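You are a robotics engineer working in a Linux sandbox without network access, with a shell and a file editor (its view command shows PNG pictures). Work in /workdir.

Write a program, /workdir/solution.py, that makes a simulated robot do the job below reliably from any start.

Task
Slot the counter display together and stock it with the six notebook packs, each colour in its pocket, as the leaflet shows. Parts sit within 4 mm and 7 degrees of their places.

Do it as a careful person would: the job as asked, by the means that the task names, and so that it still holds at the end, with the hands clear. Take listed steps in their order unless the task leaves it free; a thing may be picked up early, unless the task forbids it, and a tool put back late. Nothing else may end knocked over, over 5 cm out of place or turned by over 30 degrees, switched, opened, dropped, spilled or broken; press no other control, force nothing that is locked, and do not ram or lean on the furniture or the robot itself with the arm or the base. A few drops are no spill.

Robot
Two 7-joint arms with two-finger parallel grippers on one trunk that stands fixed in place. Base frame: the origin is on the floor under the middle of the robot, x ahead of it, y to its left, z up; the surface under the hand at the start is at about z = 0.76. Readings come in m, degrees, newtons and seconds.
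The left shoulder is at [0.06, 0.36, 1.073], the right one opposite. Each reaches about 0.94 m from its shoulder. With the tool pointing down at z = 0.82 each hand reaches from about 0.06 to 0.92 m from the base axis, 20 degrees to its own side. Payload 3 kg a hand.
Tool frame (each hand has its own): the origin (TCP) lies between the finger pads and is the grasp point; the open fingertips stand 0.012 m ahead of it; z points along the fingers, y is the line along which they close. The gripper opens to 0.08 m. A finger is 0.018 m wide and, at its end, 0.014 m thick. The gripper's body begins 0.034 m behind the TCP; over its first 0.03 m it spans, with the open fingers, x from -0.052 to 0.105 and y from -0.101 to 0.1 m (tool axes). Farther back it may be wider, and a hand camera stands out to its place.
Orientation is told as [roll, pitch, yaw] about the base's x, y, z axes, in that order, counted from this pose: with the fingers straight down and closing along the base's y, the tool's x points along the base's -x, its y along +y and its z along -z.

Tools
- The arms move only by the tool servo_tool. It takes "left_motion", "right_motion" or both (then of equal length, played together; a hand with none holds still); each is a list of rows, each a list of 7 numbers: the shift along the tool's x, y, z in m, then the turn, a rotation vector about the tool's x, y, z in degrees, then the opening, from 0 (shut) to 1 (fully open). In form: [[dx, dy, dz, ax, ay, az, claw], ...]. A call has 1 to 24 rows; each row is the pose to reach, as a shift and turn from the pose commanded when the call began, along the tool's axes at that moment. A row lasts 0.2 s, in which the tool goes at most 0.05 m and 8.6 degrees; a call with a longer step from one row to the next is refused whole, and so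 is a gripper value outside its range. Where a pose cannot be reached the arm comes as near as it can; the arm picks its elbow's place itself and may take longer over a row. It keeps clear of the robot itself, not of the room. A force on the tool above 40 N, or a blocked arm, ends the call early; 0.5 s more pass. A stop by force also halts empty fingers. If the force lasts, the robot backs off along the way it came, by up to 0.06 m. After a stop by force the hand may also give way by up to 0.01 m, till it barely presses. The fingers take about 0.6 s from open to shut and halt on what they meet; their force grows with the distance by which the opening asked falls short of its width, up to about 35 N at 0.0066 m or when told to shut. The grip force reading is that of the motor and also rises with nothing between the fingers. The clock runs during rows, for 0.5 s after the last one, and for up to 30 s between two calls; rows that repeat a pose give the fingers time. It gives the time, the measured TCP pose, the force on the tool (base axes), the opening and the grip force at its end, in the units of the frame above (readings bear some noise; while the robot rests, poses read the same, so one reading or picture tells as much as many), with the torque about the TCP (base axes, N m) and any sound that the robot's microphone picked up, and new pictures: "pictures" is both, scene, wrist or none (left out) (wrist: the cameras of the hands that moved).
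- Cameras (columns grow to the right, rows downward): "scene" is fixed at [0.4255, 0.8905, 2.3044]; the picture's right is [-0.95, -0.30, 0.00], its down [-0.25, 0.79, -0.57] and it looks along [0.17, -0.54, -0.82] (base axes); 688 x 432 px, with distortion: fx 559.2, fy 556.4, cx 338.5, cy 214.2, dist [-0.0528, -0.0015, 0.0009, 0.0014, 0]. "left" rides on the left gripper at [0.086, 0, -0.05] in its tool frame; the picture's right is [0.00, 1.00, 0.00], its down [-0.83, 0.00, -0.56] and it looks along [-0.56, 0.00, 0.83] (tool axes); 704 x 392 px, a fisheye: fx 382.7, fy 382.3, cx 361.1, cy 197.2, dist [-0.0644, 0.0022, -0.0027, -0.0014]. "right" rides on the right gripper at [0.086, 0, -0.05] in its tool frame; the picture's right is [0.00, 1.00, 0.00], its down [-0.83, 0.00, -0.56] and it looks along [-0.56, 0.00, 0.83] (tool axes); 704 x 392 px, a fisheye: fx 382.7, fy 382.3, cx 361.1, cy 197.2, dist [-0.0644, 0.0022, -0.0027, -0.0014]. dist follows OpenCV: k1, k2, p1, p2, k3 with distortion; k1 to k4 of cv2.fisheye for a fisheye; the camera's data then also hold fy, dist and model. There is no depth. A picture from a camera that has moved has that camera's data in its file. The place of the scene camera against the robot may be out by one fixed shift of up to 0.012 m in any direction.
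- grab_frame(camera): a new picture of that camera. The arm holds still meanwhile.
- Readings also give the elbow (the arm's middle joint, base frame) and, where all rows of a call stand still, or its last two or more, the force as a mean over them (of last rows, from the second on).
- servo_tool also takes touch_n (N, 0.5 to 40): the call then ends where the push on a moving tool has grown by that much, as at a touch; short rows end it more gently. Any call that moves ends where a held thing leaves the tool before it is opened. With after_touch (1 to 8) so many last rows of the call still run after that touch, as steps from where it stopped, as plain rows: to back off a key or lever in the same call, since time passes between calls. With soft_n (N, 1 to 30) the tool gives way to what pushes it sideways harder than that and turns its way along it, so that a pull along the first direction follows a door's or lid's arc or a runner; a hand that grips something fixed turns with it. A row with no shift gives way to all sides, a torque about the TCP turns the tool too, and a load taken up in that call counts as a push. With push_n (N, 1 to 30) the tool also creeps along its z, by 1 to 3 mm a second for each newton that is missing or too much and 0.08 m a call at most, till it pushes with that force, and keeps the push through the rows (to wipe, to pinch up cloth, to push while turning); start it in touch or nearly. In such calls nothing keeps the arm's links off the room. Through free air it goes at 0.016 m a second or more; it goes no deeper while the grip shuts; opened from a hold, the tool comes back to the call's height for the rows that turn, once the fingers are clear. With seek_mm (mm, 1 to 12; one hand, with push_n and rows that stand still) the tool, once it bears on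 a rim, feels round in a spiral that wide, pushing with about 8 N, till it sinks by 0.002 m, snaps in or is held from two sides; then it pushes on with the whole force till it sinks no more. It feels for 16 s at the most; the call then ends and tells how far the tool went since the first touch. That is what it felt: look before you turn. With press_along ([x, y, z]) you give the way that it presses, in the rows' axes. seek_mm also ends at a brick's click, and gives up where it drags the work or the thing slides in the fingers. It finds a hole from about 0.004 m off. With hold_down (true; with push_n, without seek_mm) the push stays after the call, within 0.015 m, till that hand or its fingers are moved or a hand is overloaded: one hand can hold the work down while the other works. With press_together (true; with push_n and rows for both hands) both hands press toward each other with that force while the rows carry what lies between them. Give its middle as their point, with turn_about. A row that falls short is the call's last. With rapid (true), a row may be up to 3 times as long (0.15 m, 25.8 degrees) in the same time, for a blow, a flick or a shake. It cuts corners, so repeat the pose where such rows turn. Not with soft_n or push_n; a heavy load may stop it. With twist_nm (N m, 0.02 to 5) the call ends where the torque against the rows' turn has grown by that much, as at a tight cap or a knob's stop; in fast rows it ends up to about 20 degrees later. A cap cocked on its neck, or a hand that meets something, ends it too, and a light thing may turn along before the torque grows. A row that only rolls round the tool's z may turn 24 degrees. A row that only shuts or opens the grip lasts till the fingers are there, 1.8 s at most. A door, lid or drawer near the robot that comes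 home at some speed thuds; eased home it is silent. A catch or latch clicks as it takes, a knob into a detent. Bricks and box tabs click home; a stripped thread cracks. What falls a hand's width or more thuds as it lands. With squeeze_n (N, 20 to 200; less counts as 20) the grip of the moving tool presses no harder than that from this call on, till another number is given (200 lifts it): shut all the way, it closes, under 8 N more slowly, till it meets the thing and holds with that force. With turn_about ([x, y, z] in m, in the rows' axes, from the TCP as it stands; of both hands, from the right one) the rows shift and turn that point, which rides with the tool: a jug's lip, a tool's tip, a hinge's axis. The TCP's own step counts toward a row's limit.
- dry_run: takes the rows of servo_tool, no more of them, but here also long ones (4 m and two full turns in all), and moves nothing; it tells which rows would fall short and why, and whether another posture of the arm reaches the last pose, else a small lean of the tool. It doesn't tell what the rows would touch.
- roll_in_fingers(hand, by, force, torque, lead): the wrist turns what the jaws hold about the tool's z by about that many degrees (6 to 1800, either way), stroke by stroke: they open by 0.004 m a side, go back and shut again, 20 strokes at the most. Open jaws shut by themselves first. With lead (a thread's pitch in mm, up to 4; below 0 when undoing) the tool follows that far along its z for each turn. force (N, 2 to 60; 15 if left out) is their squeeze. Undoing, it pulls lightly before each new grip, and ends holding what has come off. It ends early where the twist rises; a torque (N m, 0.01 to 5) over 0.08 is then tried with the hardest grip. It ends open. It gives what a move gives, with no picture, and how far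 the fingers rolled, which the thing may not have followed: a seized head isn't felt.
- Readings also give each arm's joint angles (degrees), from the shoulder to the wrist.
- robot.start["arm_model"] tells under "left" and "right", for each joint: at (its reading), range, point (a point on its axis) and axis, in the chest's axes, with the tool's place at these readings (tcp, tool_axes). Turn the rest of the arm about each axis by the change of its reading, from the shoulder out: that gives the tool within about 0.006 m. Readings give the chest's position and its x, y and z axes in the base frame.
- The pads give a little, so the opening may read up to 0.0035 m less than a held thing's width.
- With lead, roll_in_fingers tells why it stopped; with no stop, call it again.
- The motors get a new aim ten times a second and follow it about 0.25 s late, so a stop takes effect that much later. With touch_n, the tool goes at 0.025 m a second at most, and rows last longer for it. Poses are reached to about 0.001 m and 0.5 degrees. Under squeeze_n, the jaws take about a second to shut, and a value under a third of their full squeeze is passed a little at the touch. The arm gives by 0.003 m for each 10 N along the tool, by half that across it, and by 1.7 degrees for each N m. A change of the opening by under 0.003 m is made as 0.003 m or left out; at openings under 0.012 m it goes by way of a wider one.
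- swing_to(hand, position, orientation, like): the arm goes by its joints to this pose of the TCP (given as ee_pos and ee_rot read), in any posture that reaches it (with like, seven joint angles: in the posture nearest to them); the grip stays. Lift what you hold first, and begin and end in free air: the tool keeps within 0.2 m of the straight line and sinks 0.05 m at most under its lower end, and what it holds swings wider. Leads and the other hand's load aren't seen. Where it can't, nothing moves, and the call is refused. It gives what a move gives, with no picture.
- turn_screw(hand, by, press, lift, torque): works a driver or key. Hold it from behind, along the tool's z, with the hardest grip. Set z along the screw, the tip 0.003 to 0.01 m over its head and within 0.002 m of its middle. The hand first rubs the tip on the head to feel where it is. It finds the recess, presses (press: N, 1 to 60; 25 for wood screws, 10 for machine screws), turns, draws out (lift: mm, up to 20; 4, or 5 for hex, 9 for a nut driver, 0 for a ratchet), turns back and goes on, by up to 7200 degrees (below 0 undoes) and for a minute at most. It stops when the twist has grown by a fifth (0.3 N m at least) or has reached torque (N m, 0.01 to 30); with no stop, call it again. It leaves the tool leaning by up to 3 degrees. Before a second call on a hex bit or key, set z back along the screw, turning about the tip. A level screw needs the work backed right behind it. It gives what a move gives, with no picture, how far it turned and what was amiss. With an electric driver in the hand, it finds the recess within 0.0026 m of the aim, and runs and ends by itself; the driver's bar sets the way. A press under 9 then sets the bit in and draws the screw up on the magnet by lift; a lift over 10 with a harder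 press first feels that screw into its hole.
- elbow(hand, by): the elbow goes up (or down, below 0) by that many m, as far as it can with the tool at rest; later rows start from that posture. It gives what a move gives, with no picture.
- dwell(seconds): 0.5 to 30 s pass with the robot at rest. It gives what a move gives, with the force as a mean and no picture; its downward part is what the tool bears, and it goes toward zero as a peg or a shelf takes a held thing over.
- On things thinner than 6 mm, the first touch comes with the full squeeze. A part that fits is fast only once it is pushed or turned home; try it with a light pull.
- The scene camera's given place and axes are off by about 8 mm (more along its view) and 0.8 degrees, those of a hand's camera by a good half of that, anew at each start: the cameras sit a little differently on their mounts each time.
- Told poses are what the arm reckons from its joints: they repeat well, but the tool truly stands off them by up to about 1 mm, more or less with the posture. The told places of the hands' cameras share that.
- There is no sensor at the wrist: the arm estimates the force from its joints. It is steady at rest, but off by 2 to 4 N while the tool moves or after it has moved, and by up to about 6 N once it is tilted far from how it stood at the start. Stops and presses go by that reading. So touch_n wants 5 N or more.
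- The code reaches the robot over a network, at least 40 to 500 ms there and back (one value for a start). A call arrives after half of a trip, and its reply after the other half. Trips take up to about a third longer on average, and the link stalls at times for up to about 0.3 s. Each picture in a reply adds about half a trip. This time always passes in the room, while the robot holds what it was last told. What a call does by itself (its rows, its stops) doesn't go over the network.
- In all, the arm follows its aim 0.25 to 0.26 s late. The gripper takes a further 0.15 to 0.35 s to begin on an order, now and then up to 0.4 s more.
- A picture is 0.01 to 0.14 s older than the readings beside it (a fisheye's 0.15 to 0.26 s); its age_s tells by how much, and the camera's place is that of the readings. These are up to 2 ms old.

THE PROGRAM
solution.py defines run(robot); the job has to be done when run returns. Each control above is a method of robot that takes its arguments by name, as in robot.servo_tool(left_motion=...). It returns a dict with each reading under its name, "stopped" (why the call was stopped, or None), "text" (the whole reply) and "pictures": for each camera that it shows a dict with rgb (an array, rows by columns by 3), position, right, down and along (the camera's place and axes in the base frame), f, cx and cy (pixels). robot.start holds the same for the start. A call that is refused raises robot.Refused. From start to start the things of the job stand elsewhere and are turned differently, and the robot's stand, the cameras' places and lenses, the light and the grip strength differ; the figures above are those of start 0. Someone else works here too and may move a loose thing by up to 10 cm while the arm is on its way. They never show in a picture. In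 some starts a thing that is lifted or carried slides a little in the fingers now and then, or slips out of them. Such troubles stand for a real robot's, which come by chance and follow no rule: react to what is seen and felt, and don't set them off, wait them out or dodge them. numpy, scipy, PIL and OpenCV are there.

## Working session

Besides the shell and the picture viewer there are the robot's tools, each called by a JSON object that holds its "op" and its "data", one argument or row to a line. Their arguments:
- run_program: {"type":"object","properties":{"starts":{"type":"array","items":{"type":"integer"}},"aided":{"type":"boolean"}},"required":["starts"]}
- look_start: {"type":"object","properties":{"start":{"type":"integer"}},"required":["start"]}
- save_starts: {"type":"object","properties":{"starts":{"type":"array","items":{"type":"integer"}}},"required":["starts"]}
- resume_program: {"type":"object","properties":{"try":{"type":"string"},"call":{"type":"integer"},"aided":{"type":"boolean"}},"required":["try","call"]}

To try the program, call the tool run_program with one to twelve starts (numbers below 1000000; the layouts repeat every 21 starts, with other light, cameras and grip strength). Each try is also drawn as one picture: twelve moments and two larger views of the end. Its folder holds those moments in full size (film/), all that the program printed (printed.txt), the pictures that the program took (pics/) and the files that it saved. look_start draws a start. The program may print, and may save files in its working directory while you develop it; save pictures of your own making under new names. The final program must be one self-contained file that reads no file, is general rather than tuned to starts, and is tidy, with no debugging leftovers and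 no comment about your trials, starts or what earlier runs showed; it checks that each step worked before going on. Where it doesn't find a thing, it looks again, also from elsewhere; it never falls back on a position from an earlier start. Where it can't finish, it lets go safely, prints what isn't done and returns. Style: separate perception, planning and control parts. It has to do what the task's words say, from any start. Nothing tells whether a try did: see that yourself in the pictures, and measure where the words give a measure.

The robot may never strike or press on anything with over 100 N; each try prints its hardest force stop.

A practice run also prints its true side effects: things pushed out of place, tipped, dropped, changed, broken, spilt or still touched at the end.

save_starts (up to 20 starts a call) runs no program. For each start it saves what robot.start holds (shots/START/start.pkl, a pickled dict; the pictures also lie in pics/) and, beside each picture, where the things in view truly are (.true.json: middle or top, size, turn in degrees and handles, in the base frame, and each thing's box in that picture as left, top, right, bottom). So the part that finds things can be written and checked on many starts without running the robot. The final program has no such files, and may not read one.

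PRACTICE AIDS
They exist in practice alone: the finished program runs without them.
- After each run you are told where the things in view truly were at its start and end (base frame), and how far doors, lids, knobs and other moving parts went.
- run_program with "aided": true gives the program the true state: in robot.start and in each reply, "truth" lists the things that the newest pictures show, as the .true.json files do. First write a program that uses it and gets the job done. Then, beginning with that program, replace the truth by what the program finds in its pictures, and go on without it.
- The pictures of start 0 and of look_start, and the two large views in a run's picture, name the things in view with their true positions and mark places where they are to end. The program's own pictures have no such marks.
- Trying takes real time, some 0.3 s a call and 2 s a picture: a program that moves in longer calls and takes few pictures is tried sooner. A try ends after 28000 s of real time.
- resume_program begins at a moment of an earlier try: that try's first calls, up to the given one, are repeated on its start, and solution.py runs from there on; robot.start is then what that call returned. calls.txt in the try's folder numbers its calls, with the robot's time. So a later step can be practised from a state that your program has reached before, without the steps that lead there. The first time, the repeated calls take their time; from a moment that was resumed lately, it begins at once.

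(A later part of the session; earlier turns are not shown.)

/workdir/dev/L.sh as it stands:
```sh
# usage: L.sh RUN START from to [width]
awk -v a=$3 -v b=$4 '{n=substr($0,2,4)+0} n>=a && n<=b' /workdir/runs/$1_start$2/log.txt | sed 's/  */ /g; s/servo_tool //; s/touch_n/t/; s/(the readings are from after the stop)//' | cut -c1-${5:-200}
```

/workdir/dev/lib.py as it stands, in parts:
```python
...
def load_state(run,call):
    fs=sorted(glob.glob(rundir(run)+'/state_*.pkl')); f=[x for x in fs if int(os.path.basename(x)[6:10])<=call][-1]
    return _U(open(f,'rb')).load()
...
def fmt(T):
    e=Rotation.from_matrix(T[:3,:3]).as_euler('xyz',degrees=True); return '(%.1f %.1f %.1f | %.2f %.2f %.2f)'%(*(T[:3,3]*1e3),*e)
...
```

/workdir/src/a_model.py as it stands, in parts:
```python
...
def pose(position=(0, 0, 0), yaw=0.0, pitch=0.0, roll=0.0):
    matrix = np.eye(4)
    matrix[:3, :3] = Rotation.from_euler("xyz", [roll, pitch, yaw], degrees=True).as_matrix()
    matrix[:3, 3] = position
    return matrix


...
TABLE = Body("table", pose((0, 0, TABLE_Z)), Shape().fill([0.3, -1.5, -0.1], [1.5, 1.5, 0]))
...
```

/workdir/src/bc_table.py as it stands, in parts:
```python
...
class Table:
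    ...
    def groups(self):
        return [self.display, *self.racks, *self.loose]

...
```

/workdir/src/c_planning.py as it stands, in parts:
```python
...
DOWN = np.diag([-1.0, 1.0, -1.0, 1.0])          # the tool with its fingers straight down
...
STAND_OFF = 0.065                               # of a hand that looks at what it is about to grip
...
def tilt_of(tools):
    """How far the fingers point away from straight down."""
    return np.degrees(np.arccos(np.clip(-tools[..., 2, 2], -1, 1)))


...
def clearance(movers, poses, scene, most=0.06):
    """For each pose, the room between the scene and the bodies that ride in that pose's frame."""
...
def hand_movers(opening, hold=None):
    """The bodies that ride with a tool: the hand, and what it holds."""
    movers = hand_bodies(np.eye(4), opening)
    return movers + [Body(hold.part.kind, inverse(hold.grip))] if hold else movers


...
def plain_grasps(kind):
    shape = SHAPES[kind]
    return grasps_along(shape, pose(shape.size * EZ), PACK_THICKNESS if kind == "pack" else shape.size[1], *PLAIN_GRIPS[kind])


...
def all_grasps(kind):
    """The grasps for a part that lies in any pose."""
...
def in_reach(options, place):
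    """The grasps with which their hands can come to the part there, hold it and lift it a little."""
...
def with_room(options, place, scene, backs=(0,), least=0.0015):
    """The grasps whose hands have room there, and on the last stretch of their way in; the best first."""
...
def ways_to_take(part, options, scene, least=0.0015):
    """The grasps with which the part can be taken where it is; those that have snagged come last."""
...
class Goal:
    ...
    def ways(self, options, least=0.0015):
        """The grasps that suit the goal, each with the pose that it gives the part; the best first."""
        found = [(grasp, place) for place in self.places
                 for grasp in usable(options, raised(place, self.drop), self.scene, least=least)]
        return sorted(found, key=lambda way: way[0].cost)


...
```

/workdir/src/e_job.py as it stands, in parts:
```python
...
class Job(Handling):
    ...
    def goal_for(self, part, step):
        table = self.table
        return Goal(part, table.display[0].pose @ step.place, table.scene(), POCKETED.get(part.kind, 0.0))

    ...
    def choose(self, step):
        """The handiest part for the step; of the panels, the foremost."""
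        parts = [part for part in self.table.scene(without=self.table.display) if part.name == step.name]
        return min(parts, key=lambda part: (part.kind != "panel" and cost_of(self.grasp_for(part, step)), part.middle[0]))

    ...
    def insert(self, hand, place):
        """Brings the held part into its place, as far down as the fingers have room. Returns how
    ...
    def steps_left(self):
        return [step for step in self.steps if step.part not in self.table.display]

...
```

```bash
cd /workdir && ls runs/028_start21 | head -40; cat dev/pic.py; ls runs/028_start21/pics | sed -n 1,5p; ls runs/028_start21/pics | grep scene | head; bash dev/L.sh 028 21 150 195 200
```

```text
calls.txt
film
film.png
log.txt
o0190_001_lost_panel.jpg
o0586_002_NOconfirm_plinth.jpg
o0586_003_NOconfirm_panel.jpg
o0586_004_lost_red_pack.jpg
o0751_005_part_purple_pack.jpg
o0767_006_NOconfirm_panel.jpg
o0767_007_lost_purple_pack.jpg
o0773_008_NOconfirm_panel.jpg
o0773_009_lost_purple_pack.jpg
o0785_010_NOconfirm_panel.jpg
o0785_011_lost_purple_pack.jpg
o0791_012_NOconfirm_panel.jpg
o0791_013_lost_purple_pack.jpg
o0803_014_lost_purple_pack.jpg
o0809_015_lost_purple_pack.jpg
o0822_016_lost_purple_pack.jpg
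o0828_017_lost_purple_pack.jpg
o0845_018_NOconfirm_panel.jpg
o0845_019_lost_purple_pack.jpg
o0851_020_NOconfirm_panel.jpg
o0851_021_lost_purple_pack.jpg
o0864_022_NOconfirm_panel.jpg
o0864_023_lost_purple_pack.jpg
o0871_024_NOconfirm_panel.jpg
o0871_025_lost_purple_pack.jpg
o0883_026_lost_purple_pack.jpg
o0889_027_lost_purple_pack.jpg
o0902_028_lost_purple_pack.jpg
o0908_029_lost_purple_pack.jpg
o0926_030_NOconfirm_panel.jpg
o0926_031_lost_purple_pack.jpg
o0932_032_NOconfirm_panel.jpg
o0932_033_lost_purple_pack.jpg
o0944_034_NOconfirm_panel.jpg
o0944_035_lost_purple_pack.jpg
o0950_036_NOconfirm_panel.jpg
"""pic.py RUN out.png call [call ...]  -> montage of the pictures that these grab_frame calls took (wrist pictures turned upright)"""
import sys, glob, os, cv2, numpy as np
run, out, calls = sys.argv[1], sys.argv[2], [int(c) for c in sys.argv[3:]]
d = glob.glob(f'/workdir/runs/{run}*')[0]
files = sorted((f for f in glob.glob(d + '/pics/*.png') if not os.path.basename(f).startswith('000_')), key=lambda f: int(os.path.basename(f).split('_')[0]))
grabs = [int(l.split()[0]) for l in open(d + '/calls.txt') if 'grab_frame' in l]
files = files[-len(grabs):]
ims = []
for c in calls:
    i = int(np.argmin([abs(g - c) for g in grabs])); im = cv2.imread(files[i]); print(grabs[i], files[i])
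    if 'scene' not in files[i]: im = np.ascontiguousarray(im[::-1, ::-1])
    ims.append(cv2.resize(im, (704, 392)))
nc = 1 if len(ims) == 1 else 2
while len(ims) % nc: ims.append(ims[0] * 0)
cv2.imwrite(out, np.vstack([np.hstack(ims[i:i + nc]) for i in range(0, len(ims), nc)]))
000_left.json
000_left.png
000_right.json
000_right.png
000_scene.json
000_scene.json
000_scene.png
1129_scene.json
1129_scene.png
208_scene.json
208_scene.png
230_scene.json
230_scene.png
237_scene.json
237_scene.png
[ 153 328.9] . {'t': 6} STOP row 7 (left hand): touch l [0.588 0.0551 0.9112] F[0.7, 0.1, 0.8] w0.0041
[ 153 328.9] lower 15.5 left 12.7
[ 155 336.5] . {'t': 6} l [0.5875 0.0554 0.898 ] F[0.4, 0.1, 0.7] w0.0041
[ 155 336.5] lower 11.9 left -0.5
[ 157 340.4] . {'t': 8.0} STOP row 9 (left hand): touch l [0.582 0.0555 0.8929] F[1.0, -0.2, 1.7] w0.0041
[ 157 340.4] lower 9.3 left 4.4
[ 157 340.4] inserted, height 0.9 drop 0.0
[ 162 345.2] part panel True (-0.17 0.11 -0.35 | 0.06 -0.07 -0.04) sup 0.86
[ 162 345.2] ===== fit panel
[ 165 354.5] confirm board rack True (1.33 -0.64 0.00 | 0.00 -0.00 0.07) sup 0.84
[ 165 354.5] part panel True (-0.14 0.07 0.00 | 0.03 -0.00 0.01) sup 0.90
[ 168 362.8] . {'t': 8.0} l [0.8188 0.2155 0.891 ] F[1.9, 0.0, 1.2] w0.015
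[ 170 365.0] close_on panel left (56.7 0.0 125.0 | 0.00 0.00 -180.00) tool (818.9 215.5 891.0 | -0.13 -0.00 89.87) True w 0.0041
[ 170 365.0] lift panel left
[ 173 374.7] . {} STOP row 22 (left hand): the held thing left the tool; the commanded pose is now the measured one heard: thud l [0.7104 0.0992 1.096 ] F[0.8, -0.8, 0.8] w0.0
[ 173 374.7] Trouble: the left hand has lost what it held
[ 173 374.7] RECOVER
[ 173 374.7] SLIP/LOST panel (758.4 72.5 970.2 | 0.30 -0.80 151.60)
[ 190 398.7] confirm plinth True (-0.92 -0.92 -0.00 | -0.00 -0.00 0.06) sup 0.87
[ 190 398.7] confirm board rack True (-3.27 1.73 -0.00 | -0.00 0.00 0.00) sup 0.82
[ 190 398.7] confirm low riser True (-0.19 -1.44 0.00 | 0.00 0.00 0.37) sup 0.82
[ 190 398.7] FOUND panel 4 (637.9 128.6 809.2 | 90.36 42.97 -114.58) rel (-183.7 101.5 49.2 | 90.36 42.97 -23.04) sup 0.85
[ 190 398.7] ===== fit panel
[ 190 398.7] Trouble: the panel cannot be gripped where it is
[ 190 398.7] RECOVER
[ 194 410.1] ===== fit panel
[ 194 410.1] Trouble: the panel cannot be gripped where it is
[ 194 410.1] RECOVER
[ 194 410.1] ===== fit panel
[ 194 410.1] Trouble: the panel cannot be gripped where it is
[ 194 410.1] RECOVER
[ 194 410.1] ===== fit panel
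[ 194 410.1] Trouble: the panel cannot be gripped where it is
[ 194 410.1] GAVE UP on panel the panel cannot be gripped where it is
```

View /workdir/runs/028_start23/film.png

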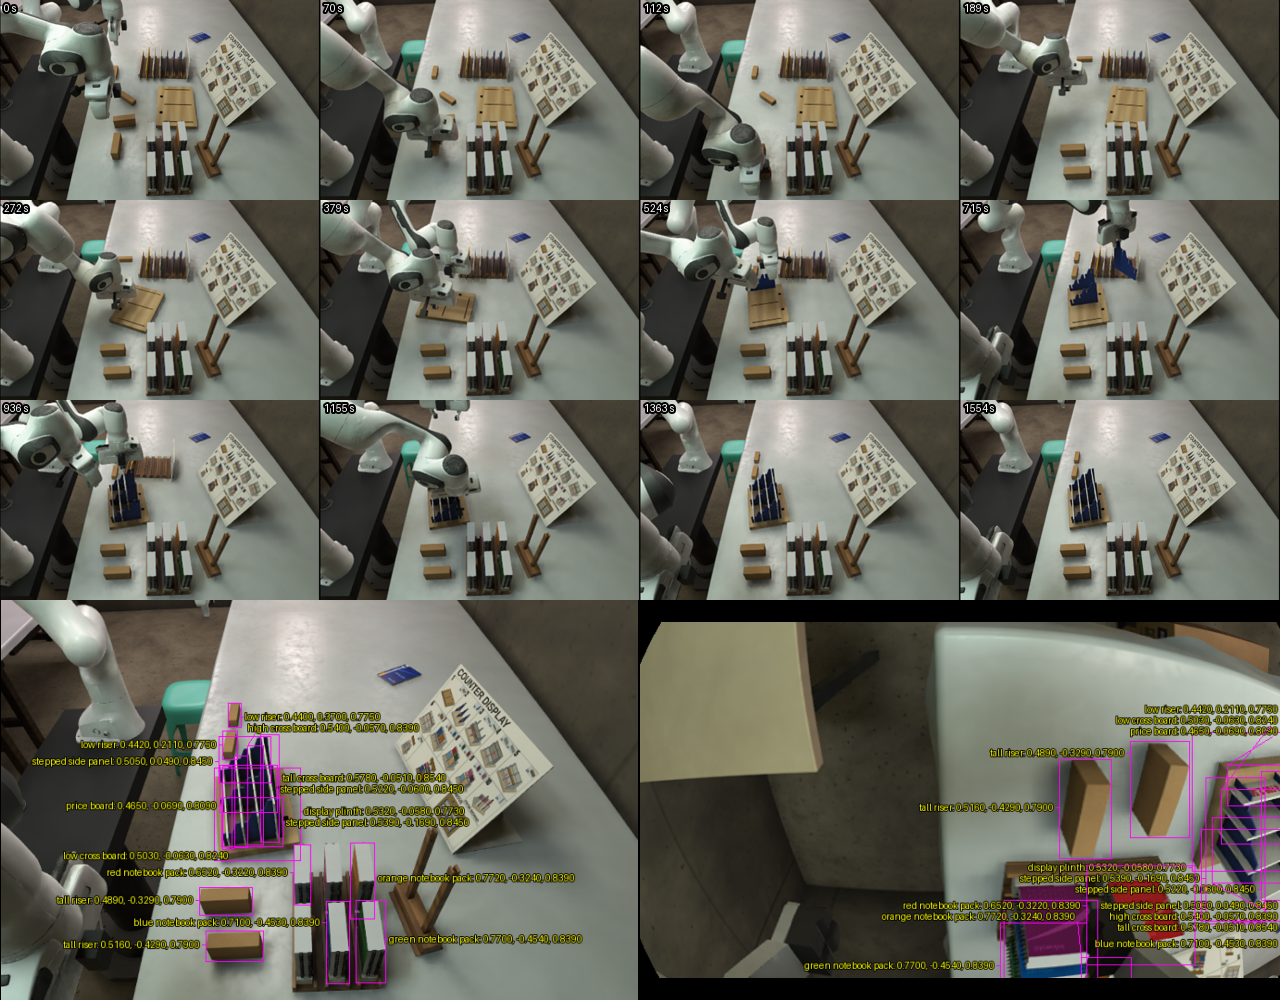

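```bash
cd /workdir && bash dev/L.sh 028 23 405 548 220 | grep -v "lower "; sed -n 405,548p runs/028_start23/calls.txt | cut -c1-100 | grep -v grab | head -5
```

```text
[ 408 898.8] part low board True (-0.18 -0.16 0.17 | -0.13 0.27 0.01) sup 0.95
[ 408 898.8] ===== fit high board
[ 411 905.4] part high board True (-0.11 -0.19 0.00 | -0.07 -0.00 -0.04) sup 0.88
[ 414 915.0] . {'t': 8.0} l [0.6448 0.3367 0.843 ] F[-0.3, -1.1, 0.7] w0.0155
[ 416 917.8] close_on high board left (-68.0 0.0 77.0 | 0.00 0.00 0.00) tool (644.7 336.7 842.8 | -4.35 -0.00 -95.71) True w 0.004
[ 416 917.8] lift high board left
[ 421 924.8] held True moved (-0.30 -0.09 1.20 | -0.02 -0.34 0.02) disp (0.17 0.08 -0.11 | 0.12 -0.11 0.02) rel (1.5 8.1 177.9 | -0.04 -0.43 -0.15) sup 0.03 0.79
[ 423 930.9] . {'t': 8} l [0.5292 0.0093 0.9721] F[-0.1, -0.7, 0.9] w0.004
[ 425 930.9] held True moved (0.47 0.72 -1.14 | -0.07 0.30 -0.05) disp (0.08 0.03 0.02 | 0.04 -0.06 -0.02) rel (0.7 8.9 134.7 | -0.01 0.42 -0.07) sup 0.60 0.81
[ 430 942.8] . {'t': 8} l [0.5289 0.0095 0.9153] F[-0.2, -0.2, -0.2] w0.004
[ 431 948.1] . {'t': 8} l [0.5286 0.0104 0.8645] F[-1.1, 0.1, -0.1] w0.004
[ 432 950.0] . {'t': 8} STOP row 4 (left hand): touch l [0.5292 0.0101 0.8632] F[-0.9, -0.9, 0.3] w0.004
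[ 432 950.0] inserted, height 0.3 drop 0.0
[ 437 955.6] part high board True (0.11 -0.51 0.43 | -0.19 0.32 -0.14) sup 0.86
[ 437 955.6] ===== fit tall board
[ 440 962.1] confirm board rack True (-0.21 1.51 -0.00 | -0.00 -0.00 -0.19) sup 0.78
[ 440 962.1] part tall board True (0.02 -0.83 0.00 | -0.40 -0.00 0.01) sup 0.86
[ 443 971.1] . {'t': 8.0} l [0.8038 0.2877 0.8727] F[-0.5, -1.4, 0.8] w0.015
[ 445 973.7] close_on tall board left (-35.0 0.0 107.0 | 0.00 0.00 0.00) tool (803.9 287.5 872.8 | -4.30 0.01 -95.69) True w 0.0037
[ 445 973.7] lift tall board left
[ 450 982.7] confirm plinth False (0.00 0.00 0.00 | 0.00 0.00 0.00) sup 0.38
[ 452 986.1] find_again plinth True (0.48 1.35 -0.00 | 0.00 0.00 -0.48)
[ 452 986.1] held True moved (0.90 -0.16 10.27 | 0.02 0.29 -0.02) disp (0.68 -1.06 1.87 | -0.28 -0.00 0.50) rel (0.4 45.6 214.2 | -0.00 0.39 0.06) sup 0.23 0.75
[ 454 992.7] . {'t': 8} STOP row 12 (left hand): touch l [ 0.5748 -0.0167 1.0435] F[0.4, -1.2, -6.8] w0.0046
[ 457 994.2] confirm plinth False (0.00 0.00 0.00 | 0.00 0.00 0.00) sup 0.37
[ 459 996.9] find_again plinth True (-0.74 -0.37 -0.00 | 0.00 0.00 -0.11)
[ 459 996.9] held True moved (1.33 -0.03 -0.85 | 0.01 0.55 0.01) disp (-1.40 2.47 -1.47 | 0.26 0.08 0.25) rel (4.0 45.5 205.9 | -0.37 0.15 -0.05) sup 0.13 0.87
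[ 461 1002.6] . {'t': 8} STOP row 8 (left hand): touch l [ 0.573 -0.0126 1.049 ] F[-2.1, -1.1, -3.7] w0.0043
[ 464 1004.0] confirm plinth True (1.71 -2.33 -0.38 | 0.03 -0.08 0.02) sup 0.48
[ 464 1004.0] held True moved (-0.47 -0.07 0.31 | -0.01 -0.07 -0.01) disp (0.26 -0.48 -0.37 | 0.11 0.03 0.12) rel (-3.2 49.0 206.5 | -0.11 0.33 -0.20) sup 0.27 0.70
[ 466 1008.9] . {'t': 8} STOP row 5 (left hand): touch l [ 0.5703 -0.0159 1.0572] F[-2.2, -0.9, -0.4] w0.0037
[ 469 1010.1] confirm plinth False (0.00 0.00 0.00 | 0.00 0.00 0.00) sup 0.40
[ 471 1012.9] find_again plinth True (0.18 -0.22 0.37 | -0.11 -0.03 -0.15)
[ 471 1012.9] held True moved (-2.20 0.22 -8.41 | 0.03 0.86 -0.01) disp (0.53 -1.04 2.13 | -0.76 0.05 -0.20) rel (-2.8 42.5 195.4 | -0.30 0.46 0.23) sup 0.48 0.86
[ 474 1023.0] . {'t': 8} l [ 0.5749 -0.0167 1.0314] F[0.4, -0.9, -0.6] w0.004
[ 476 1023.0] confirm plinth True (-0.93 2.76 -2.10 | 0.76 -0.05 0.19) sup 0.47
[ 476 1023.0] held True moved (-0.43 -0.11 1.07 | -0.04 -0.29 0.01) disp (0.35 0.03 0.54 | -0.09 0.10 -0.10) rel (1.2 48.7 167.5 | 0.55 -0.57 -0.11) sup 0.32 0.73
[ 483 1031.0] held True moved (1.01 0.02 1.01 | 0.02 1.54 -0.02) disp (1.48 -0.35 -0.52 | -0.12 -0.05 -0.17) rel (-1.3 47.6 168.1 | 0.34 1.52 0.00) sup 0.27 0.91
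[ 486 1036.6] Trouble: the tall board has slid in the fingers
[ 486 1036.6] RECOVER
[ 488 1039.4] ===== fit tall board
[ 488 1039.4] HANDOVER from left
[ 493 1050.7] offered True moved (-21.29 0.46 8.37 | 0.38 5.10 0.09) sup 0.76 0.00
[ 496 1054.2] offered True moved (3.37 0.34 0.27 | 0.47 -0.73 0.35) sup 0.81 0.00
[ 499 1063.7] . {'t': 8.0} r [ 0.6794 -0.0495 1.0476] F[1.2, -2.8, 0.5] w0.015
[ 502 1067.7] close_on tall board right (90.4 0.0 123.0 | 0.00 -20.00 -180.00) tool (680.0 -50.3 1048.0 | -0.39 -7.03 90.59) True w 0.004
[ 510 1085.2] confirm plinth False (0.00 0.00 0.00 | 0.00 0.00 0.00) sup 0.38
[ 512 1088.7] find_again plinth True (-3.49 0.34 0.01 | 0.00 -0.00 0.09)
[ 512 1088.7] held True moved (18.95 -0.25 -11.95 | -0.07 -6.68 -0.31) disp (1.41 -0.52 -0.78 | -0.07 -0.07 0.37) rel (22.0 44.9 194.7 | -0.24 -6.76 -0.70) sup 0.96 0.79
[ 514 1095.7] . {'t': 8} r [ 0.5938 -0.1361 1.0509] F[1.3, -2.5, 1.4] w0.004
[ 516 1095.7] confirm plinth False (0.00 0.00 0.00 | 0.00 0.00 0.00) sup 0.42
[ 518 1099.9] find_again plinth False (0.00 -0.00 0.00 | -0.00 0.00 0.00)
[ 520 1107.5] find_again plinth True (-0.58 1.19 1.30 | 0.19 0.12 -0.88)
[ 520 1107.5] held True moved (1.33 -0.38 0.04 | -0.08 0.49 -0.26) disp (1.02 -1.45 0.18 | -0.53 -0.05 0.43) rel (0.1 46.8 165.2 | 0.63 0.36 0.45) sup 0.82 0.83
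[ 526 1121.4] held True moved (-1.99 -0.33 5.62 | -0.06 0.09 -0.17) disp (1.89 -0.12 1.73 | -0.20 -0.09 0.00) rel (-4.2 47.3 170.0 | -0.30 0.29 0.15) sup 0.95 0.69
[ 529 1126.9] . {} heard: thud r [ 0.5921 -0.1389 1.0484] F[0.6, -1.3, -0.9] w0.004
[ 532 1128.1] confirm plinth True (-3.02 0.82 -1.73 | 0.20 0.09 0.01) sup 0.80
[ 532 1128.1] held True moved (-0.27 -0.42 -5.20 | 0.00 -0.57 0.02) disp (-0.03 -0.15 -0.12 | -0.06 -0.03 0.02) rel (2.6 45.8 163.0 | -0.03 -0.64 0.34) sup 0.61 0.69
[ 537 1140.2] . {'t': 8} r [ 0.5916 -0.138 0.9929] F[-0.4, -3.1, -1.8] w0.004
[ 538 1145.5] . {'t': 8} r [ 0.5916 -0.138 0.9354] F[-1.5, -4.4, -2.0] w0.004
[ 539 1149.2] . {'t': 8} STOP row 13 (right hand): touch r [ 0.5918 -0.1375 0.9116] F[-1.1, -4.0, 1.9] w0.004
[ 539 1149.2] inserted, height 0.5 drop 0.0
[ 544 1154.5] part tall board True (0.34 0.02 0.41 | 0.01 0.07 -0.04) sup 0.91
[ 544 1154.5] slide board rack (1.29 91.69 0.00 | 0.00 -0.00 0.27)
[ 546 1160.2] confirm board rack False (0.00 0.00 0.00 | 0.00 0.00 0.00) sup 0.00
405 896.7 s servo_tool
406 898.8 s servo_tool
409 904.1 s servo_tool
410 905.4 s servo_tool
412 908.9 s servo_tool
```

```bash
cd /workdir && python dev/pic.py 028_start23 v/a.png 437 449 450 457 486 510 535 546
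```

```text
437 /workdir/runs/028_start23/pics/486_right.png
449 /workdir/runs/028_start23/pics/498_right.png
450 /workdir/runs/028_start23/pics/499_left.png
457 /workdir/runs/028_start23/pics/507_left.png
483 /workdir/runs/028_start23/pics/533_left.png
510 /workdir/runs/028_start23/pics/561_right.png
532 /workdir/runs/028_start23/pics/584_right.png
546 /workdir/runs/028_start23/pics/599_left.png
```

View /workdir/v/a.png

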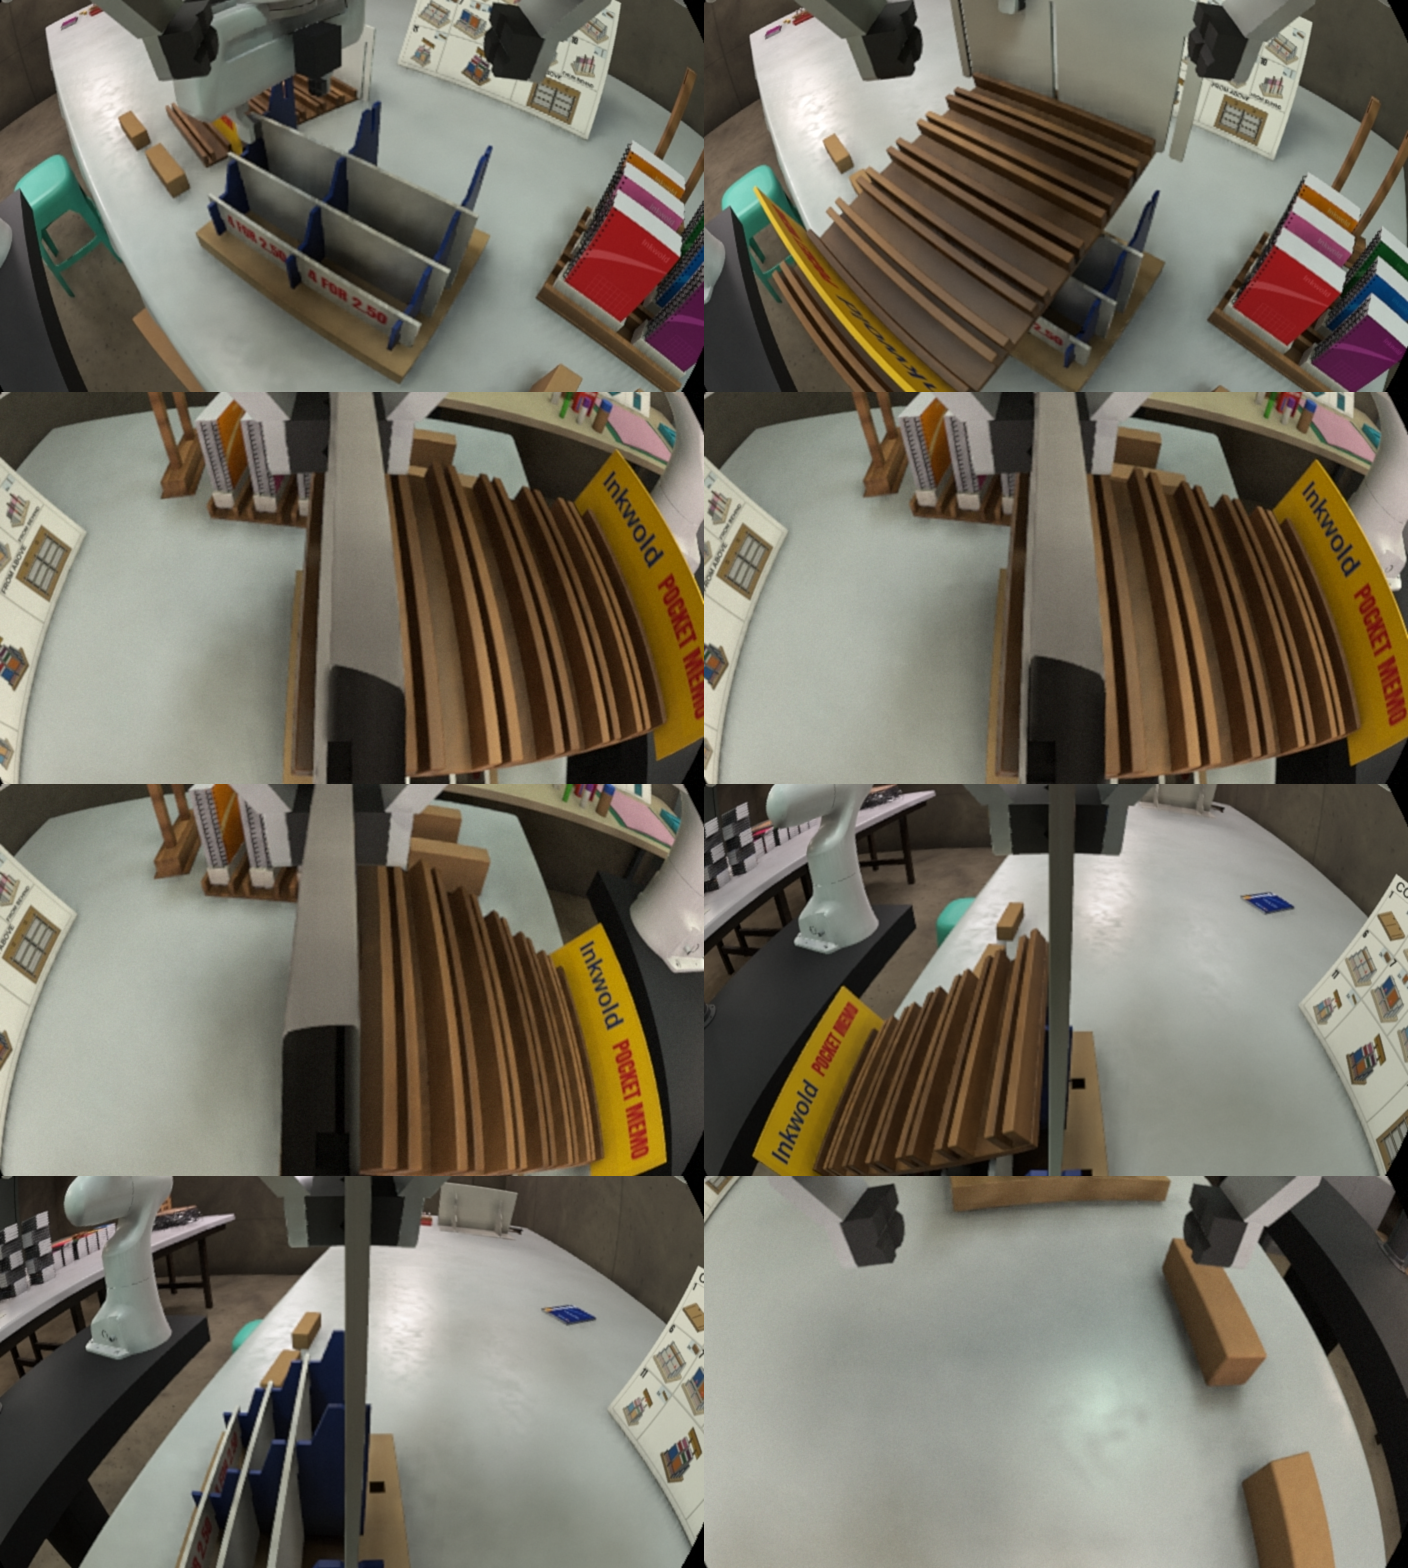

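View /workdir/runs/028_start21/o0190_001_lost_panel.jpg

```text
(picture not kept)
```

```bash
cd /workdir && ls runs/028_start24/*.jpg runs/028_start29/*.jpg runs/028_start30/*.jpg runs/028_start25/*.jpg runs/028_start27/*.jpg | grep -v plinth; cat dev/lib.py
```

```text
runs/028_start24/o0663_001_lost_tall_riser.jpg
runs/028_start24/o0956_002_part_header.jpg
runs/028_start24/o0972_003_lost_header.jpg
runs/028_start25/o0696_009_part_tall_riser.jpg
runs/028_start25/o0713_010_lost_tall_riser.jpg
runs/028_start27/o0441_001_NOconfirm_low_riser.jpg
runs/028_start27/o0456_002_lost_low_riser.jpg
runs/028_start29/o0829_003_part_header.jpg
runs/028_start29/o0844_004_lost_header.jpg
runs/028_start29/o0871_005_offered_header.jpg
runs/028_start29/o0900_006_part_header.jpg
runs/028_start29/o0914_007_lost_header.jpg
runs/028_start29/o0937_008_offered_header.jpg
runs/028_start29/o0976_009_part_header.jpg
runs/028_start30/o0320_003_lost_low_riser.jpg
runs/028_start30/o0423_004_lost_price_board.jpg
import sys, pickle, time, glob
import numpy as np
np.set_printoptions(precision=4,suppress=True,linewidth=200)
src="".join(open(f).read() for f in sorted(glob.glob("/workdir/src/[a-e]*_*.py")))
exec(compile(src,'solution','exec'))
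def mkview(p,mount=np.eye(4)):
    T=np.eye(4); T[:3,3],T[:3,:3]=p['ee']; far=pose((0,0,5))
    h=p['hand']; o='left' if h=='right' else 'right'
    return View(p,h,mount,{h:T,o:far},{h:p['width'],o:0.08})
def overlay(view,bodies,scene,sc=2,crop=None,match=True):
    im=cv2.resize(np.ascontiguousarray(view.rgb[:,:,::-1]),None,fx=sc,fy=sc,interpolation=cv2.INTER_CUBIC)
    for l in outlines([view],bodies,scene,2000):
        px=view.project(l.points); ok=l.borne_out()
        for (u,v),o in zip(px,ok):
            cv2.circle(im,(int(((u+.5)*sc-.5)*16),int(((v+.5)*sc-.5)*16)),14,(0,255,0) if o else (255,0,255),-1,cv2.LINE_AA,4)
    return np.ascontiguousarray(im[::-1,::-1])
def mosaic(ims,nc,fn='/workdir/v/a.png'):
    ims=list(ims)
    while len(ims)%nc: ims.append(ims[0]*0)
    cv2.imwrite(fn,np.vstack([np.hstack(ims[i:i+nc]) for i in range(0,len(ims),nc)]))
def at(kind,contents,place):
    g=loaded(kind,contents); place_bodies(g,place); return g
import json, os
_CAM=np.eye(4); _CAM[:3,:3]=np.array([[0,1,0],[-0.829,0,-0.559],[-0.559,0,0.829]]).T; _CAM[:3,3]=[0.086,0,-0.05]; _CAM=rigid(_CAM)
class _U(pickle.Unpickler):
    def persistent_load(s,i): return SHAPES[i[1:]] if i[0]=='S' else None if i=='R' else globals()[i[1:]]
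def rundir(run): return sorted(glob.glob(f'/workdir/runs/{run}*'))[0]
def load_state(run,call):
    fs=sorted(glob.glob(rundir(run)+'/state_*.pkl')); f=[x for x in fs if int(os.path.basename(x)[6:10])<=call][-1]
    return _U(open(f,'rb')).load()
def picfile(run,call):
    d=rundir(run)
    files=sorted((f for f in glob.glob(d+'/pics/*.png') if not os.path.basename(f).startswith('000_')),key=lambda f:int(os.path.basename(f).split('_')[0]))
    grabs=[int(l.split()[0]) for l in open(d+'/calls.txt') if 'grab_frame' in l]
    return files[-len(grabs):][int(np.argmin([abs(g-call) for g in grabs]))]
def view_of(run,call,mounts,width=0.08):
    f=picfile(run,call); p=json.load(open(f[:-4]+'.json')); p['rgb']=cv2.imread(f)[:,:,::-1].copy()
    h='left' if 'left' in os.path.basename(f) else 'right'; T=np.eye(4); T[:3,:3]=np.array([p['right'],p['down'],p['along']]).T; T[:3,3]=p['position']
    return View(p,h,mounts[h],{h:rigid(T)@inverse(_CAM),OTHER[h]:pose((0,0,5))},{h:width,OTHER[h]:0.08})
def fmt(T):
    e=Rotation.from_matrix(T[:3,:3]).as_euler('xyz',degrees=True); return '(%.1f %.1f %.1f | %.2f %.2f %.2f)'%(*(T[:3,3]*1e3),*e)
def dd(a,b):
    s=pose_step(inverse(a)@b); return '(%.2f %.2f %.2f | %.2f %.2f %.2f)'%(*(s[:3]*1e3),*s[3:])
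def grabs(run,a,b): return [int(l.split()[0]) for l in open(rundir(run)+'/calls.txt') if 'grab_frame' in l and a<int(l.split()[0])<=b]
def stages(run): return [(int(os.path.basename(f)[6:10]),os.path.basename(f)[11:-4]) for f in sorted(glob.glob(rundir(run)+'/state_*.pkl'))]
```

```bash
cd /workdir && cat > dev/why.py <<'EOF'
import sys; sys.path.insert(0,'/workdir/dev')
from lib import *
import lib
globals().update({k:v for k,v in vars(lib).items() if not k.startswith('__')})
def why(run,call):
    job=load_state(run,call); t=job.table
    step=job.steps_left()[0]; part=step.part or job.choose(step)
    print('==',run,call,step.name,fmt(part.pose),'snags',len(part.snags),'held',job.held)
    scene=[b for b in t.scene() if b is not part]
    print('plinth',fmt(t.display[0].pose),[(g[0].kind,fmt(g[0].pose)) for g in t.groups[1:]])
    opts=all_grasps(part.kind); print('all',len(opts))
    r=in_reach(opts,part.pose); print('reach',len(r))
    a=with_room(r,part.pose,[TABLE],(0,)); print('table only',len(a))
    for backs in ((0,),(0,0.015,0.03),(0,0.015,0.03,STAND_OFF)):
        w=with_room(r,part.pose,[*scene,TABLE],backs); print('room',backs,len(w))
    u=ways_to_take(part,opts,t.scene()); print('ways',len(u))
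    for g in u[:6]: print('   ',g.hand,fmt(g.grip@DOWN),'tilt %.0f'%tilt_of(part.pose@g.grip),'cost %.1f'%g.cost,g.width,g.depth)
    goal=job.goal_for(part,step); print('direct',len(goal.ways(u)),'takers',len(goal.ways(opts)))
    return job,part,u,goal
if __name__=='__main__':
    for a in sys.argv[1:]:
        run,call=a.split(':'); why(run,int(call))
EOF
time python dev/why.py 028_start21:194 028_start24:664 028_start30:454 028_start25:535; bash dev/L.sh 028 30 380 466 200 | grep -v "lower "
```

```text
== 028_start21 194 panel (637.9 128.6 809.2 | 90.36 42.97 -114.58) snags 0 held {}
plinth (531.6 -52.4 760.0 | -0.00 -0.00 -91.54) [('board rack', '(760.8 266.5 760.0 | 0.00 -0.00 -90.05)'), ('pack rack', '(750.2 -373.2 760.0 | 0.00 -0.00 -84.46)'), ('post stand', '(894.0 -355.3 760.0 | 0.00 0.00 93.31)'), ('tall riser', '(505.4 -312.1 760.0 | -0.00 0.00 26.61)'), ('low riser', '(542.0 265.8 760.0 | 0.00 0.00 113.00)'), ('tall riser', '(390.0 -388.2 760.0 | 0.00 0.00 90.00)'), ('low riser', '(415.0 211.8 760.0 | 0.00 0.00 0.00)'), ('panel', '(637.9 128.6 809.2 | 90.36 42.97 -114.58)')]
all 734
reach 55
table only 47
room (0,) 0
room (0, 0.015, 0.03) 0
room (0, 0.015, 0.03, 0.065) 0
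ways 0
direct 0 takers 112
== 028_start24 664 tall riser (562.4 -315.3 959.9 | 0.10 0.10 169.90) snags 0 held {}
plinth (555.3 -78.7 760.0 | -0.00 -0.00 -92.13) [('board rack', '(756.9 251.1 760.0 | -0.00 0.00 -92.27)'), ('pack rack', '(743.1 -454.4 760.0 | 0.00 -0.00 -85.08)'), ('post stand', '(938.9 -434.2 760.0 | -0.00 -0.00 -68.57)')]
all 1648
reach 192
table only 192
room (0,) 192
room (0, 0.015, 0.03) 192
room (0, 0.015, 0.03, 0.065) 192
ways 192
    right (0.0 0.0 32.0 | 0.00 0.00 0.00) tilt 0 cost -4.0 0.03 0.04
    right (0.0 0.0 32.0 | 0.00 0.00 -180.00) tilt 0 cost -4.0 0.03 0.04
    right (-15.0 0.0 32.0 | 0.00 0.00 0.00) tilt 0 cost -3.7 0.03 0.04
    right (15.0 0.0 32.0 | 0.00 0.00 -180.00) tilt 0 cost -3.7 0.03 0.04
    right (-30.0 0.0 32.0 | 0.00 0.00 0.00) tilt 0 cost -3.4 0.03 0.04
    right (30.0 0.0 32.0 | 0.00 0.00 -180.00) tilt 0 cost -3.4 0.03 0.04
direct 256 takers 850
== 028_start30 454 low board (622.0 259.5 766.0 | -0.62 -0.00 -91.06) snags 0 held {}
plinth (531.3 -62.2 760.0 | -0.00 0.00 -90.02) [('board rack', '(681.0 258.4 760.0 | 0.00 0.00 -90.97)'), ('pack rack', '(728.4 -406.1 760.0 | 0.00 -0.00 -108.67)'), ('post stand', '(926.6 -390.5 760.0 | -0.00 -0.00 -115.20)'), ('tall riser', '(486.8 -395.0 760.0 | -0.00 0.00 60.64)'), ('tall riser', '(390.0 -321.1 760.0 | 0.00 0.00 90.00)'), ('low riser', '(415.0 -521.1 760.0 | 0.00 0.00 0.00)'), ('low riser', '(463.7 251.4 760.0 | -0.00 0.00 89.88)')]
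all 2108
reach 340
table only 326
room (0,) 0
room (0, 0.015, 0.03) 0
room (0, 0.015, 0.03, 0.065) 0
ways 0
direct 0 takers 70
== 028_start25 535 high board (540.7 33.2 894.8 | -0.07 0.26 -88.76) snags 0 held {'left': <lib.Grasp object at 0x7fce399734d0>}
plinth (532.3 33.2 760.1 | -0.12 0.02 -88.80) [('board rack', '(665.8 328.6 760.0 | 0.00 0.00 -88.77)'), ('pack rack', '(728.5 -268.3 760.0 | 0.00 -0.00 -94.35)'), ('post stand', '(870.0 -318.8 760.0 | 0.00 0.00 91.20)'), ('tall riser', '(390.0 -258.3 760.0 | 0.00 0.00 90.00)'), ('low riser', '(415.0 291.7 760.0 | 0.00 0.00 0.00)'), ('tall riser', '(540.0 -308.3 760.0 | 0.00 0.00 0.00)'), ('low riser', '(440.0 416.7 760.0 | 0.00 0.00 90.00)')]
all 1296
reach 343
table only 343
room (0,) 343
room (0, 0.015, 0.03) 343
room (0, 0.015, 0.03, 0.065) 343
ways 343
    left (0.0 0.0 77.0 | 0.00 0.00 0.00) tilt 0 cost -4.0 0.004 0.04
    right (0.0 0.0 77.0 | 0.00 0.00 -180.00) tilt 0 cost -3.9 0.004 0.04
    left (-35.0 0.0 77.0 | 0.00 0.00 0.00) tilt 0 cost -3.3 0.004 0.04
    right (35.0 0.0 77.0 | 0.00 0.00 -180.00) tilt 0 cost -3.2 0.004 0.04
    left (0.0 0.0 85.0 | 0.00 0.00 0.00) tilt 0 cost -3.2 0.004 0.032
    right (0.0 0.0 85.0 | 0.00 0.00 -180.00) tilt 0 cost -3.1 0.004 0.032
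direct 85 takers 88
[ 384 787.2] confirm board rack True (3.31 -0.46 -0.00 | 0.00 -0.00 -0.11) sup 0.83
[ 384 787.2] part header True (0.17 -0.00 0.00 | -0.00 -0.00 -0.02) sup 0.94
[ 387 794.4] . {'t': 8.0} l [0.6016 0.2571 0.8406] F[-0.2, -0.1, 1.4] w0.0155
[ 390 797.9] close_on header left (0.0 0.0 74.0 | 0.00 0.00 0.00) tool (601.4 257.5 840.0 | -0.55 -0.00 -90.73) True w 0.0037
[ 396 806.1] confirm board rack True (1.17 1.13 0.00 | 0.00 -0.00 -0.34) sup 0.87
[ 398 808.9] part price board True (-0.55 0.23 -0.00 | 0.22 0.00 0.04) sup 0.91
[ 401 816.1] . {'t': 8.0} l [0.5441 0.3292 0.8101] F[0.7, -0.6, 0.7] w0.0152
[ 403 818.6] close_on price board left (-68.0 0.0 44.0 | 0.00 0.00 0.00) tool (543.9 329.5 810.0 | -0.70 -0.00 -91.11) True w 0.0034
[ 403 818.6] lift price board left
[ 404 820.1] . {} STOP row 5 (left hand): the held thing left the tool; the commanded pose is now the measured one l [0.5441 0.3294 0.8413] F[0.3, -0.3, 0.6] w0.0
[ 404 820.1] Trouble: the left hand has lost what it held
[ 404 820.1] RECOVER
[ 404 820.1] SLIP/LOST price board (542.3 261.4 797.3 | -0.50 0.00 -91.20)
[ 423 851.6] confirm low riser True (-2.50 1.29 -0.00 | -0.00 0.00 -0.12) sup 0.92
[ 423 851.6] FOUND price board 4 (541.7 263.1 765.8 | -0.40 -0.02 -91.22) rel (-324.1 13.4 5.8 | -0.40 -0.02 -1.39) sup 0.89
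[ 423 851.6] ===== fit price board
[ 426 866.5] confirm price board True (3.96 1.36 0.73 | 0.52 0.45 0.08) sup 0.84
[ 429 873.3] . {'t': 8.0} l [0.5441 0.326 0.8112] F[0.7, 0.2, 1.0] w0.0149
[ 434 879.1] close_on price board left (-68.0 0.0 44.0 | 0.00 0.00 0.00) tool (544.2 326.8 811.0 | 0.12 0.44 -91.14) True w 0.0034
[ 434 879.1] lift price board left
[ 439 887.8] confirm plinth True (1.02 0.64 -0.00 | -0.00 -0.00 -0.15) sup 0.71
[ 439 887.8] held True moved (-4.23 0.14 1.72 | -0.04 -0.37 -0.04) disp (-0.04 0.02 -0.04 | 0.02 0.02 0.00) rel (-5.2 -68.2 118.5 | -0.26 -0.60 -0.05) sup 0.13 0.87
[ 441 893.3] . {'t': 8} l [0.4625 0.0015 0.8794] F[0.4, -0.2, 0.1] w0.0034
[ 443 893.3] held True moved (0.26 0.16 -0.09 | -0.05 0.04 -0.02) disp (-0.02 0.01 -0.01 | 0.03 0.01 -0.00) rel (-0.0 -67.3 76.4 | -0.18 0.26 -0.04) sup 0.25 0.92
[ 448 903.5] . {'t': 8} STOP row 19 (left hand): touch l [0.4625 0.0009 0.8555] F[-0.3, 0.6, 0.2] w0.0034
[ 449 908.6] . {'push_n': 7, 'press_along': [-0.01047178411624579, 0.001745232668436617, 0.9999436463623115]} l [0.4631 0.0009 0.8297] F[-2.5, -1.6, 6.6] w0.0034
[ 449 908.6] inserted, height 1.0 drop 0.0
[ 454 914.4] confirm plinth True (0.11 1.37 0.00 | -0.03 -0.01 -0.03) sup 0.88
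[ 454 914.4] part price board True (0.22 0.05 0.43 | 0.21 0.30 -0.05) sup 0.95
[ 454 914.4] ===== fit low board
[ 454 914.4] Trouble: the low board cannot be gripped where it is
[ 454 914.4] RECOVER
[ 458 921.2] ===== fit low board
[ 458 921.2] Trouble: the low board cannot be gripped where it is
[ 458 921.2] RECOVER
[ 462 926.7] ===== fit low board
[ 462 926.7] Trouble: the low board cannot be gripped where it is
[ 462 926.7] RECOVER
[ 464 929.6] ===== fit low board
[ 464 929.6] Trouble: the low board cannot be gripped where it is
[ 464 929.6] RECOVER
[ 466 932.4] ===== fit low board
[ 466 932.4] Trouble: the low board cannot be gripped where it is
[ 466 932.4] GAVE UP on low board the low board cannot be gripped where it is
real	0m1.839s
user	0m1.570s
sys	0m0.182s
```

```bash
cd /workdir && cat > dev/t1.py <<'EOF'
import sys; sys.path.insert(0,'/workdir/dev')
from why import *
job=load_state('028_start30',454); t=job.table; step=job.steps_left()[0]; part=job.choose(step)
print([(b.kind,fmt(b.pose)) for b in t.racks[0]])
for g in in_reach(plain_grasps(part.kind),part.pose):
    if g.depth<0.019 and g.hand=='left':
        rooms=[(clearance(hand_movers(g.gape),part.pose@g.grip,[b])[0],b.kind) for b in t.scene() if b is not part]
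        print(fmt(g.grip@DOWN),'%.4f %s'%min(rooms))
job=load_state('028_start24',668); 
EOF
python dev/t1.py; ls runs/028_start24/state_066*;  bash dev/L.sh 028 24 636 668 200
```

```text
[('board rack', '(681.0 258.4 760.0 | 0.00 0.00 -90.97)'), ('header', '(581.7 260.1 766.0 | -0.12 -0.00 -91.02)'), ('low board', '(622.0 259.5 766.0 | -0.62 -0.00 -91.06)'), ('high board', '(661.9 258.8 766.0 | 3.71 -0.00 -91.12)'), ('tall board', '(821.7 255.8 766.0 | -0.81 -0.00 -91.11)')]
(-68.0 0.0 69.0 | 0.00 0.00 0.00) -0.0038 high board
(-68.0 0.0 69.0 | 0.00 0.00 -180.00) -0.0038 high board
(-68.0 0.0 74.0 | 0.00 0.00 0.00) -0.0040 high board
(-68.0 0.0 74.0 | 0.00 0.00 -180.00) -0.0040 high board
(-58.0 0.0 69.0 | 0.00 0.00 0.00) -0.0038 high board
(-58.0 0.0 69.0 | 0.00 0.00 -180.00) -0.0038 high board
(-58.0 0.0 74.0 | 0.00 0.00 0.00) -0.0040 high board
(-58.0 0.0 74.0 | 0.00 0.00 -180.00) -0.0040 high board
(-50.0 0.0 69.0 | 0.00 0.00 0.00) -0.0038 high board
(-50.0 0.0 69.0 | 0.00 0.00 -180.00) -0.0038 high board
(-50.0 0.0 74.0 | 0.00 0.00 0.00) -0.0040 high board
(-50.0 0.0 74.0 | 0.00 0.00 -180.00) -0.0040 high board
(-35.0 0.0 69.0 | 0.00 0.00 0.00) -0.0039 high board
(-35.0 0.0 69.0 | 0.00 0.00 -180.00) -0.0039 high board
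(-35.0 0.0 74.0 | 0.00 0.00 0.00) -0.0040 high board
(-35.0 0.0 74.0 | 0.00 0.00 -180.00) -0.0040 high board
(0.0 0.0 69.0 | 0.00 0.00 0.00) -0.0039 high board
(0.0 0.0 69.0 | 0.00 0.00 -180.00) -0.0039 high board
(0.0 0.0 74.0 | 0.00 0.00 0.00) -0.0041 high board
(0.0 0.0 74.0 | 0.00 0.00 -180.00) -0.0041 high board
(35.0 0.0 69.0 | 0.00 0.00 0.00) -0.0039 high board
(35.0 0.0 69.0 | 0.00 0.00 -180.00) -0.0039 high board
(35.0 0.0 74.0 | 0.00 0.00 0.00) -0.0041 high board
(35.0 0.0 74.0 | 0.00 0.00 -180.00) -0.0041 high board
(50.0 0.0 69.0 | 0.00 0.00 0.00) -0.0039 high board
(50.0 0.0 69.0 | 0.00 0.00 -180.00) -0.0039 high board
(50.0 0.0 74.0 | 0.00 0.00 0.00) -0.0041 high board
(50.0 0.0 74.0 | 0.00 0.00 -180.00) -0.0041 high board
(58.0 0.0 69.0 | 0.00 0.00 0.00) -0.0040 high board
(58.0 0.0 69.0 | 0.00 0.00 -180.00) -0.0040 high board
(58.0 0.0 74.0 | 0.00 0.00 0.00) -0.0041 high board
(58.0 0.0 74.0 | 0.00 0.00 -180.00) -0.0041 high board
(68.0 0.0 69.0 | 0.00 0.00 0.00) -0.0040 high board
(68.0 0.0 69.0 | 0.00 0.00 -180.00) -0.0040 high board
(68.0 0.0 74.0 | 0.00 0.00 0.00) -0.0041 high board
(68.0 0.0 74.0 | 0.00 0.00 -180.00) -0.0041 high board
runs/028_start24/state_0663_fit_tall_riser.pkl
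runs/028_start24/state_0663_lost.pkl
runs/028_start24/state_0668_fit_tall_riser.pkl
[ 638 1117.9] confirm tall riser True (-3.12 0.48 0.00 | -0.00 -0.00 0.15) sup 0.74
[ 641 1125.1] . {'t': 8.0} r [ 0.562 -0.3166 0.7925] F[0.3, 2.7, 1.2] w0.041
[ 644 1128.5] close_on tall riser right (0.0 0.0 32.0 | 0.00 0.00 -180.00) tool (562.4 -316.0 792.0 | -0.00 0.00 -10.02) True w 0.0294
[ 644 1128.5] lift tall riser right
[ 646 1131.7] . {} STOP row 5 (right hand): the held thing left the tool; the commanded pose is now the measured one heard: thud r [ 0.5624 -0.3152 0.9919] F[0.6, 2.4, 1.3] w0.0256
[ 646 1131.7] Trouble: the right hand has lost what it held
[ 646 1131.7] RECOVER
[ 646 1131.7] SLIP/LOST tall riser (562.4 -315.3 959.9 | 0.10 0.10 169.90)
[ 663 1160.7] confirm pack rack True (1.02 1.11 -0.00 | 0.00 0.00 -0.43) sup 0.71
[ 663 1160.7] FOUND tall riser 4 (554.7 -342.6 772.6 | -89.42 0.36 168.37) rel (263.5 9.4 12.6 | -89.42 0.36 -99.58) sup 0.93
[ 663 1160.7] ===== fit tall riser
[ 664 1170.4] Trouble: the tall riser cannot be gripped where it is
[ 664 1170.4] RECOVER
[ 668 1177.6] ===== fit tall riser
[ 668 1177.6] Trouble: the tall riser cannot be gripped where it is
[ 668 1177.6] RECOVER
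[ 668 1177.6] ===== fit tall riser
[ 668 1177.6] Trouble: the tall riser cannot be gripped where it is
[ 668 1177.6] RECOVER
[ 668 1177.6] ===== fit tall riser
[ 668 1177.6] Trouble: the tall riser cannot be gripped where it is
[ 668 1177.6] GAVE UP on tall riser the tall riser cannot be gripped where it is
```

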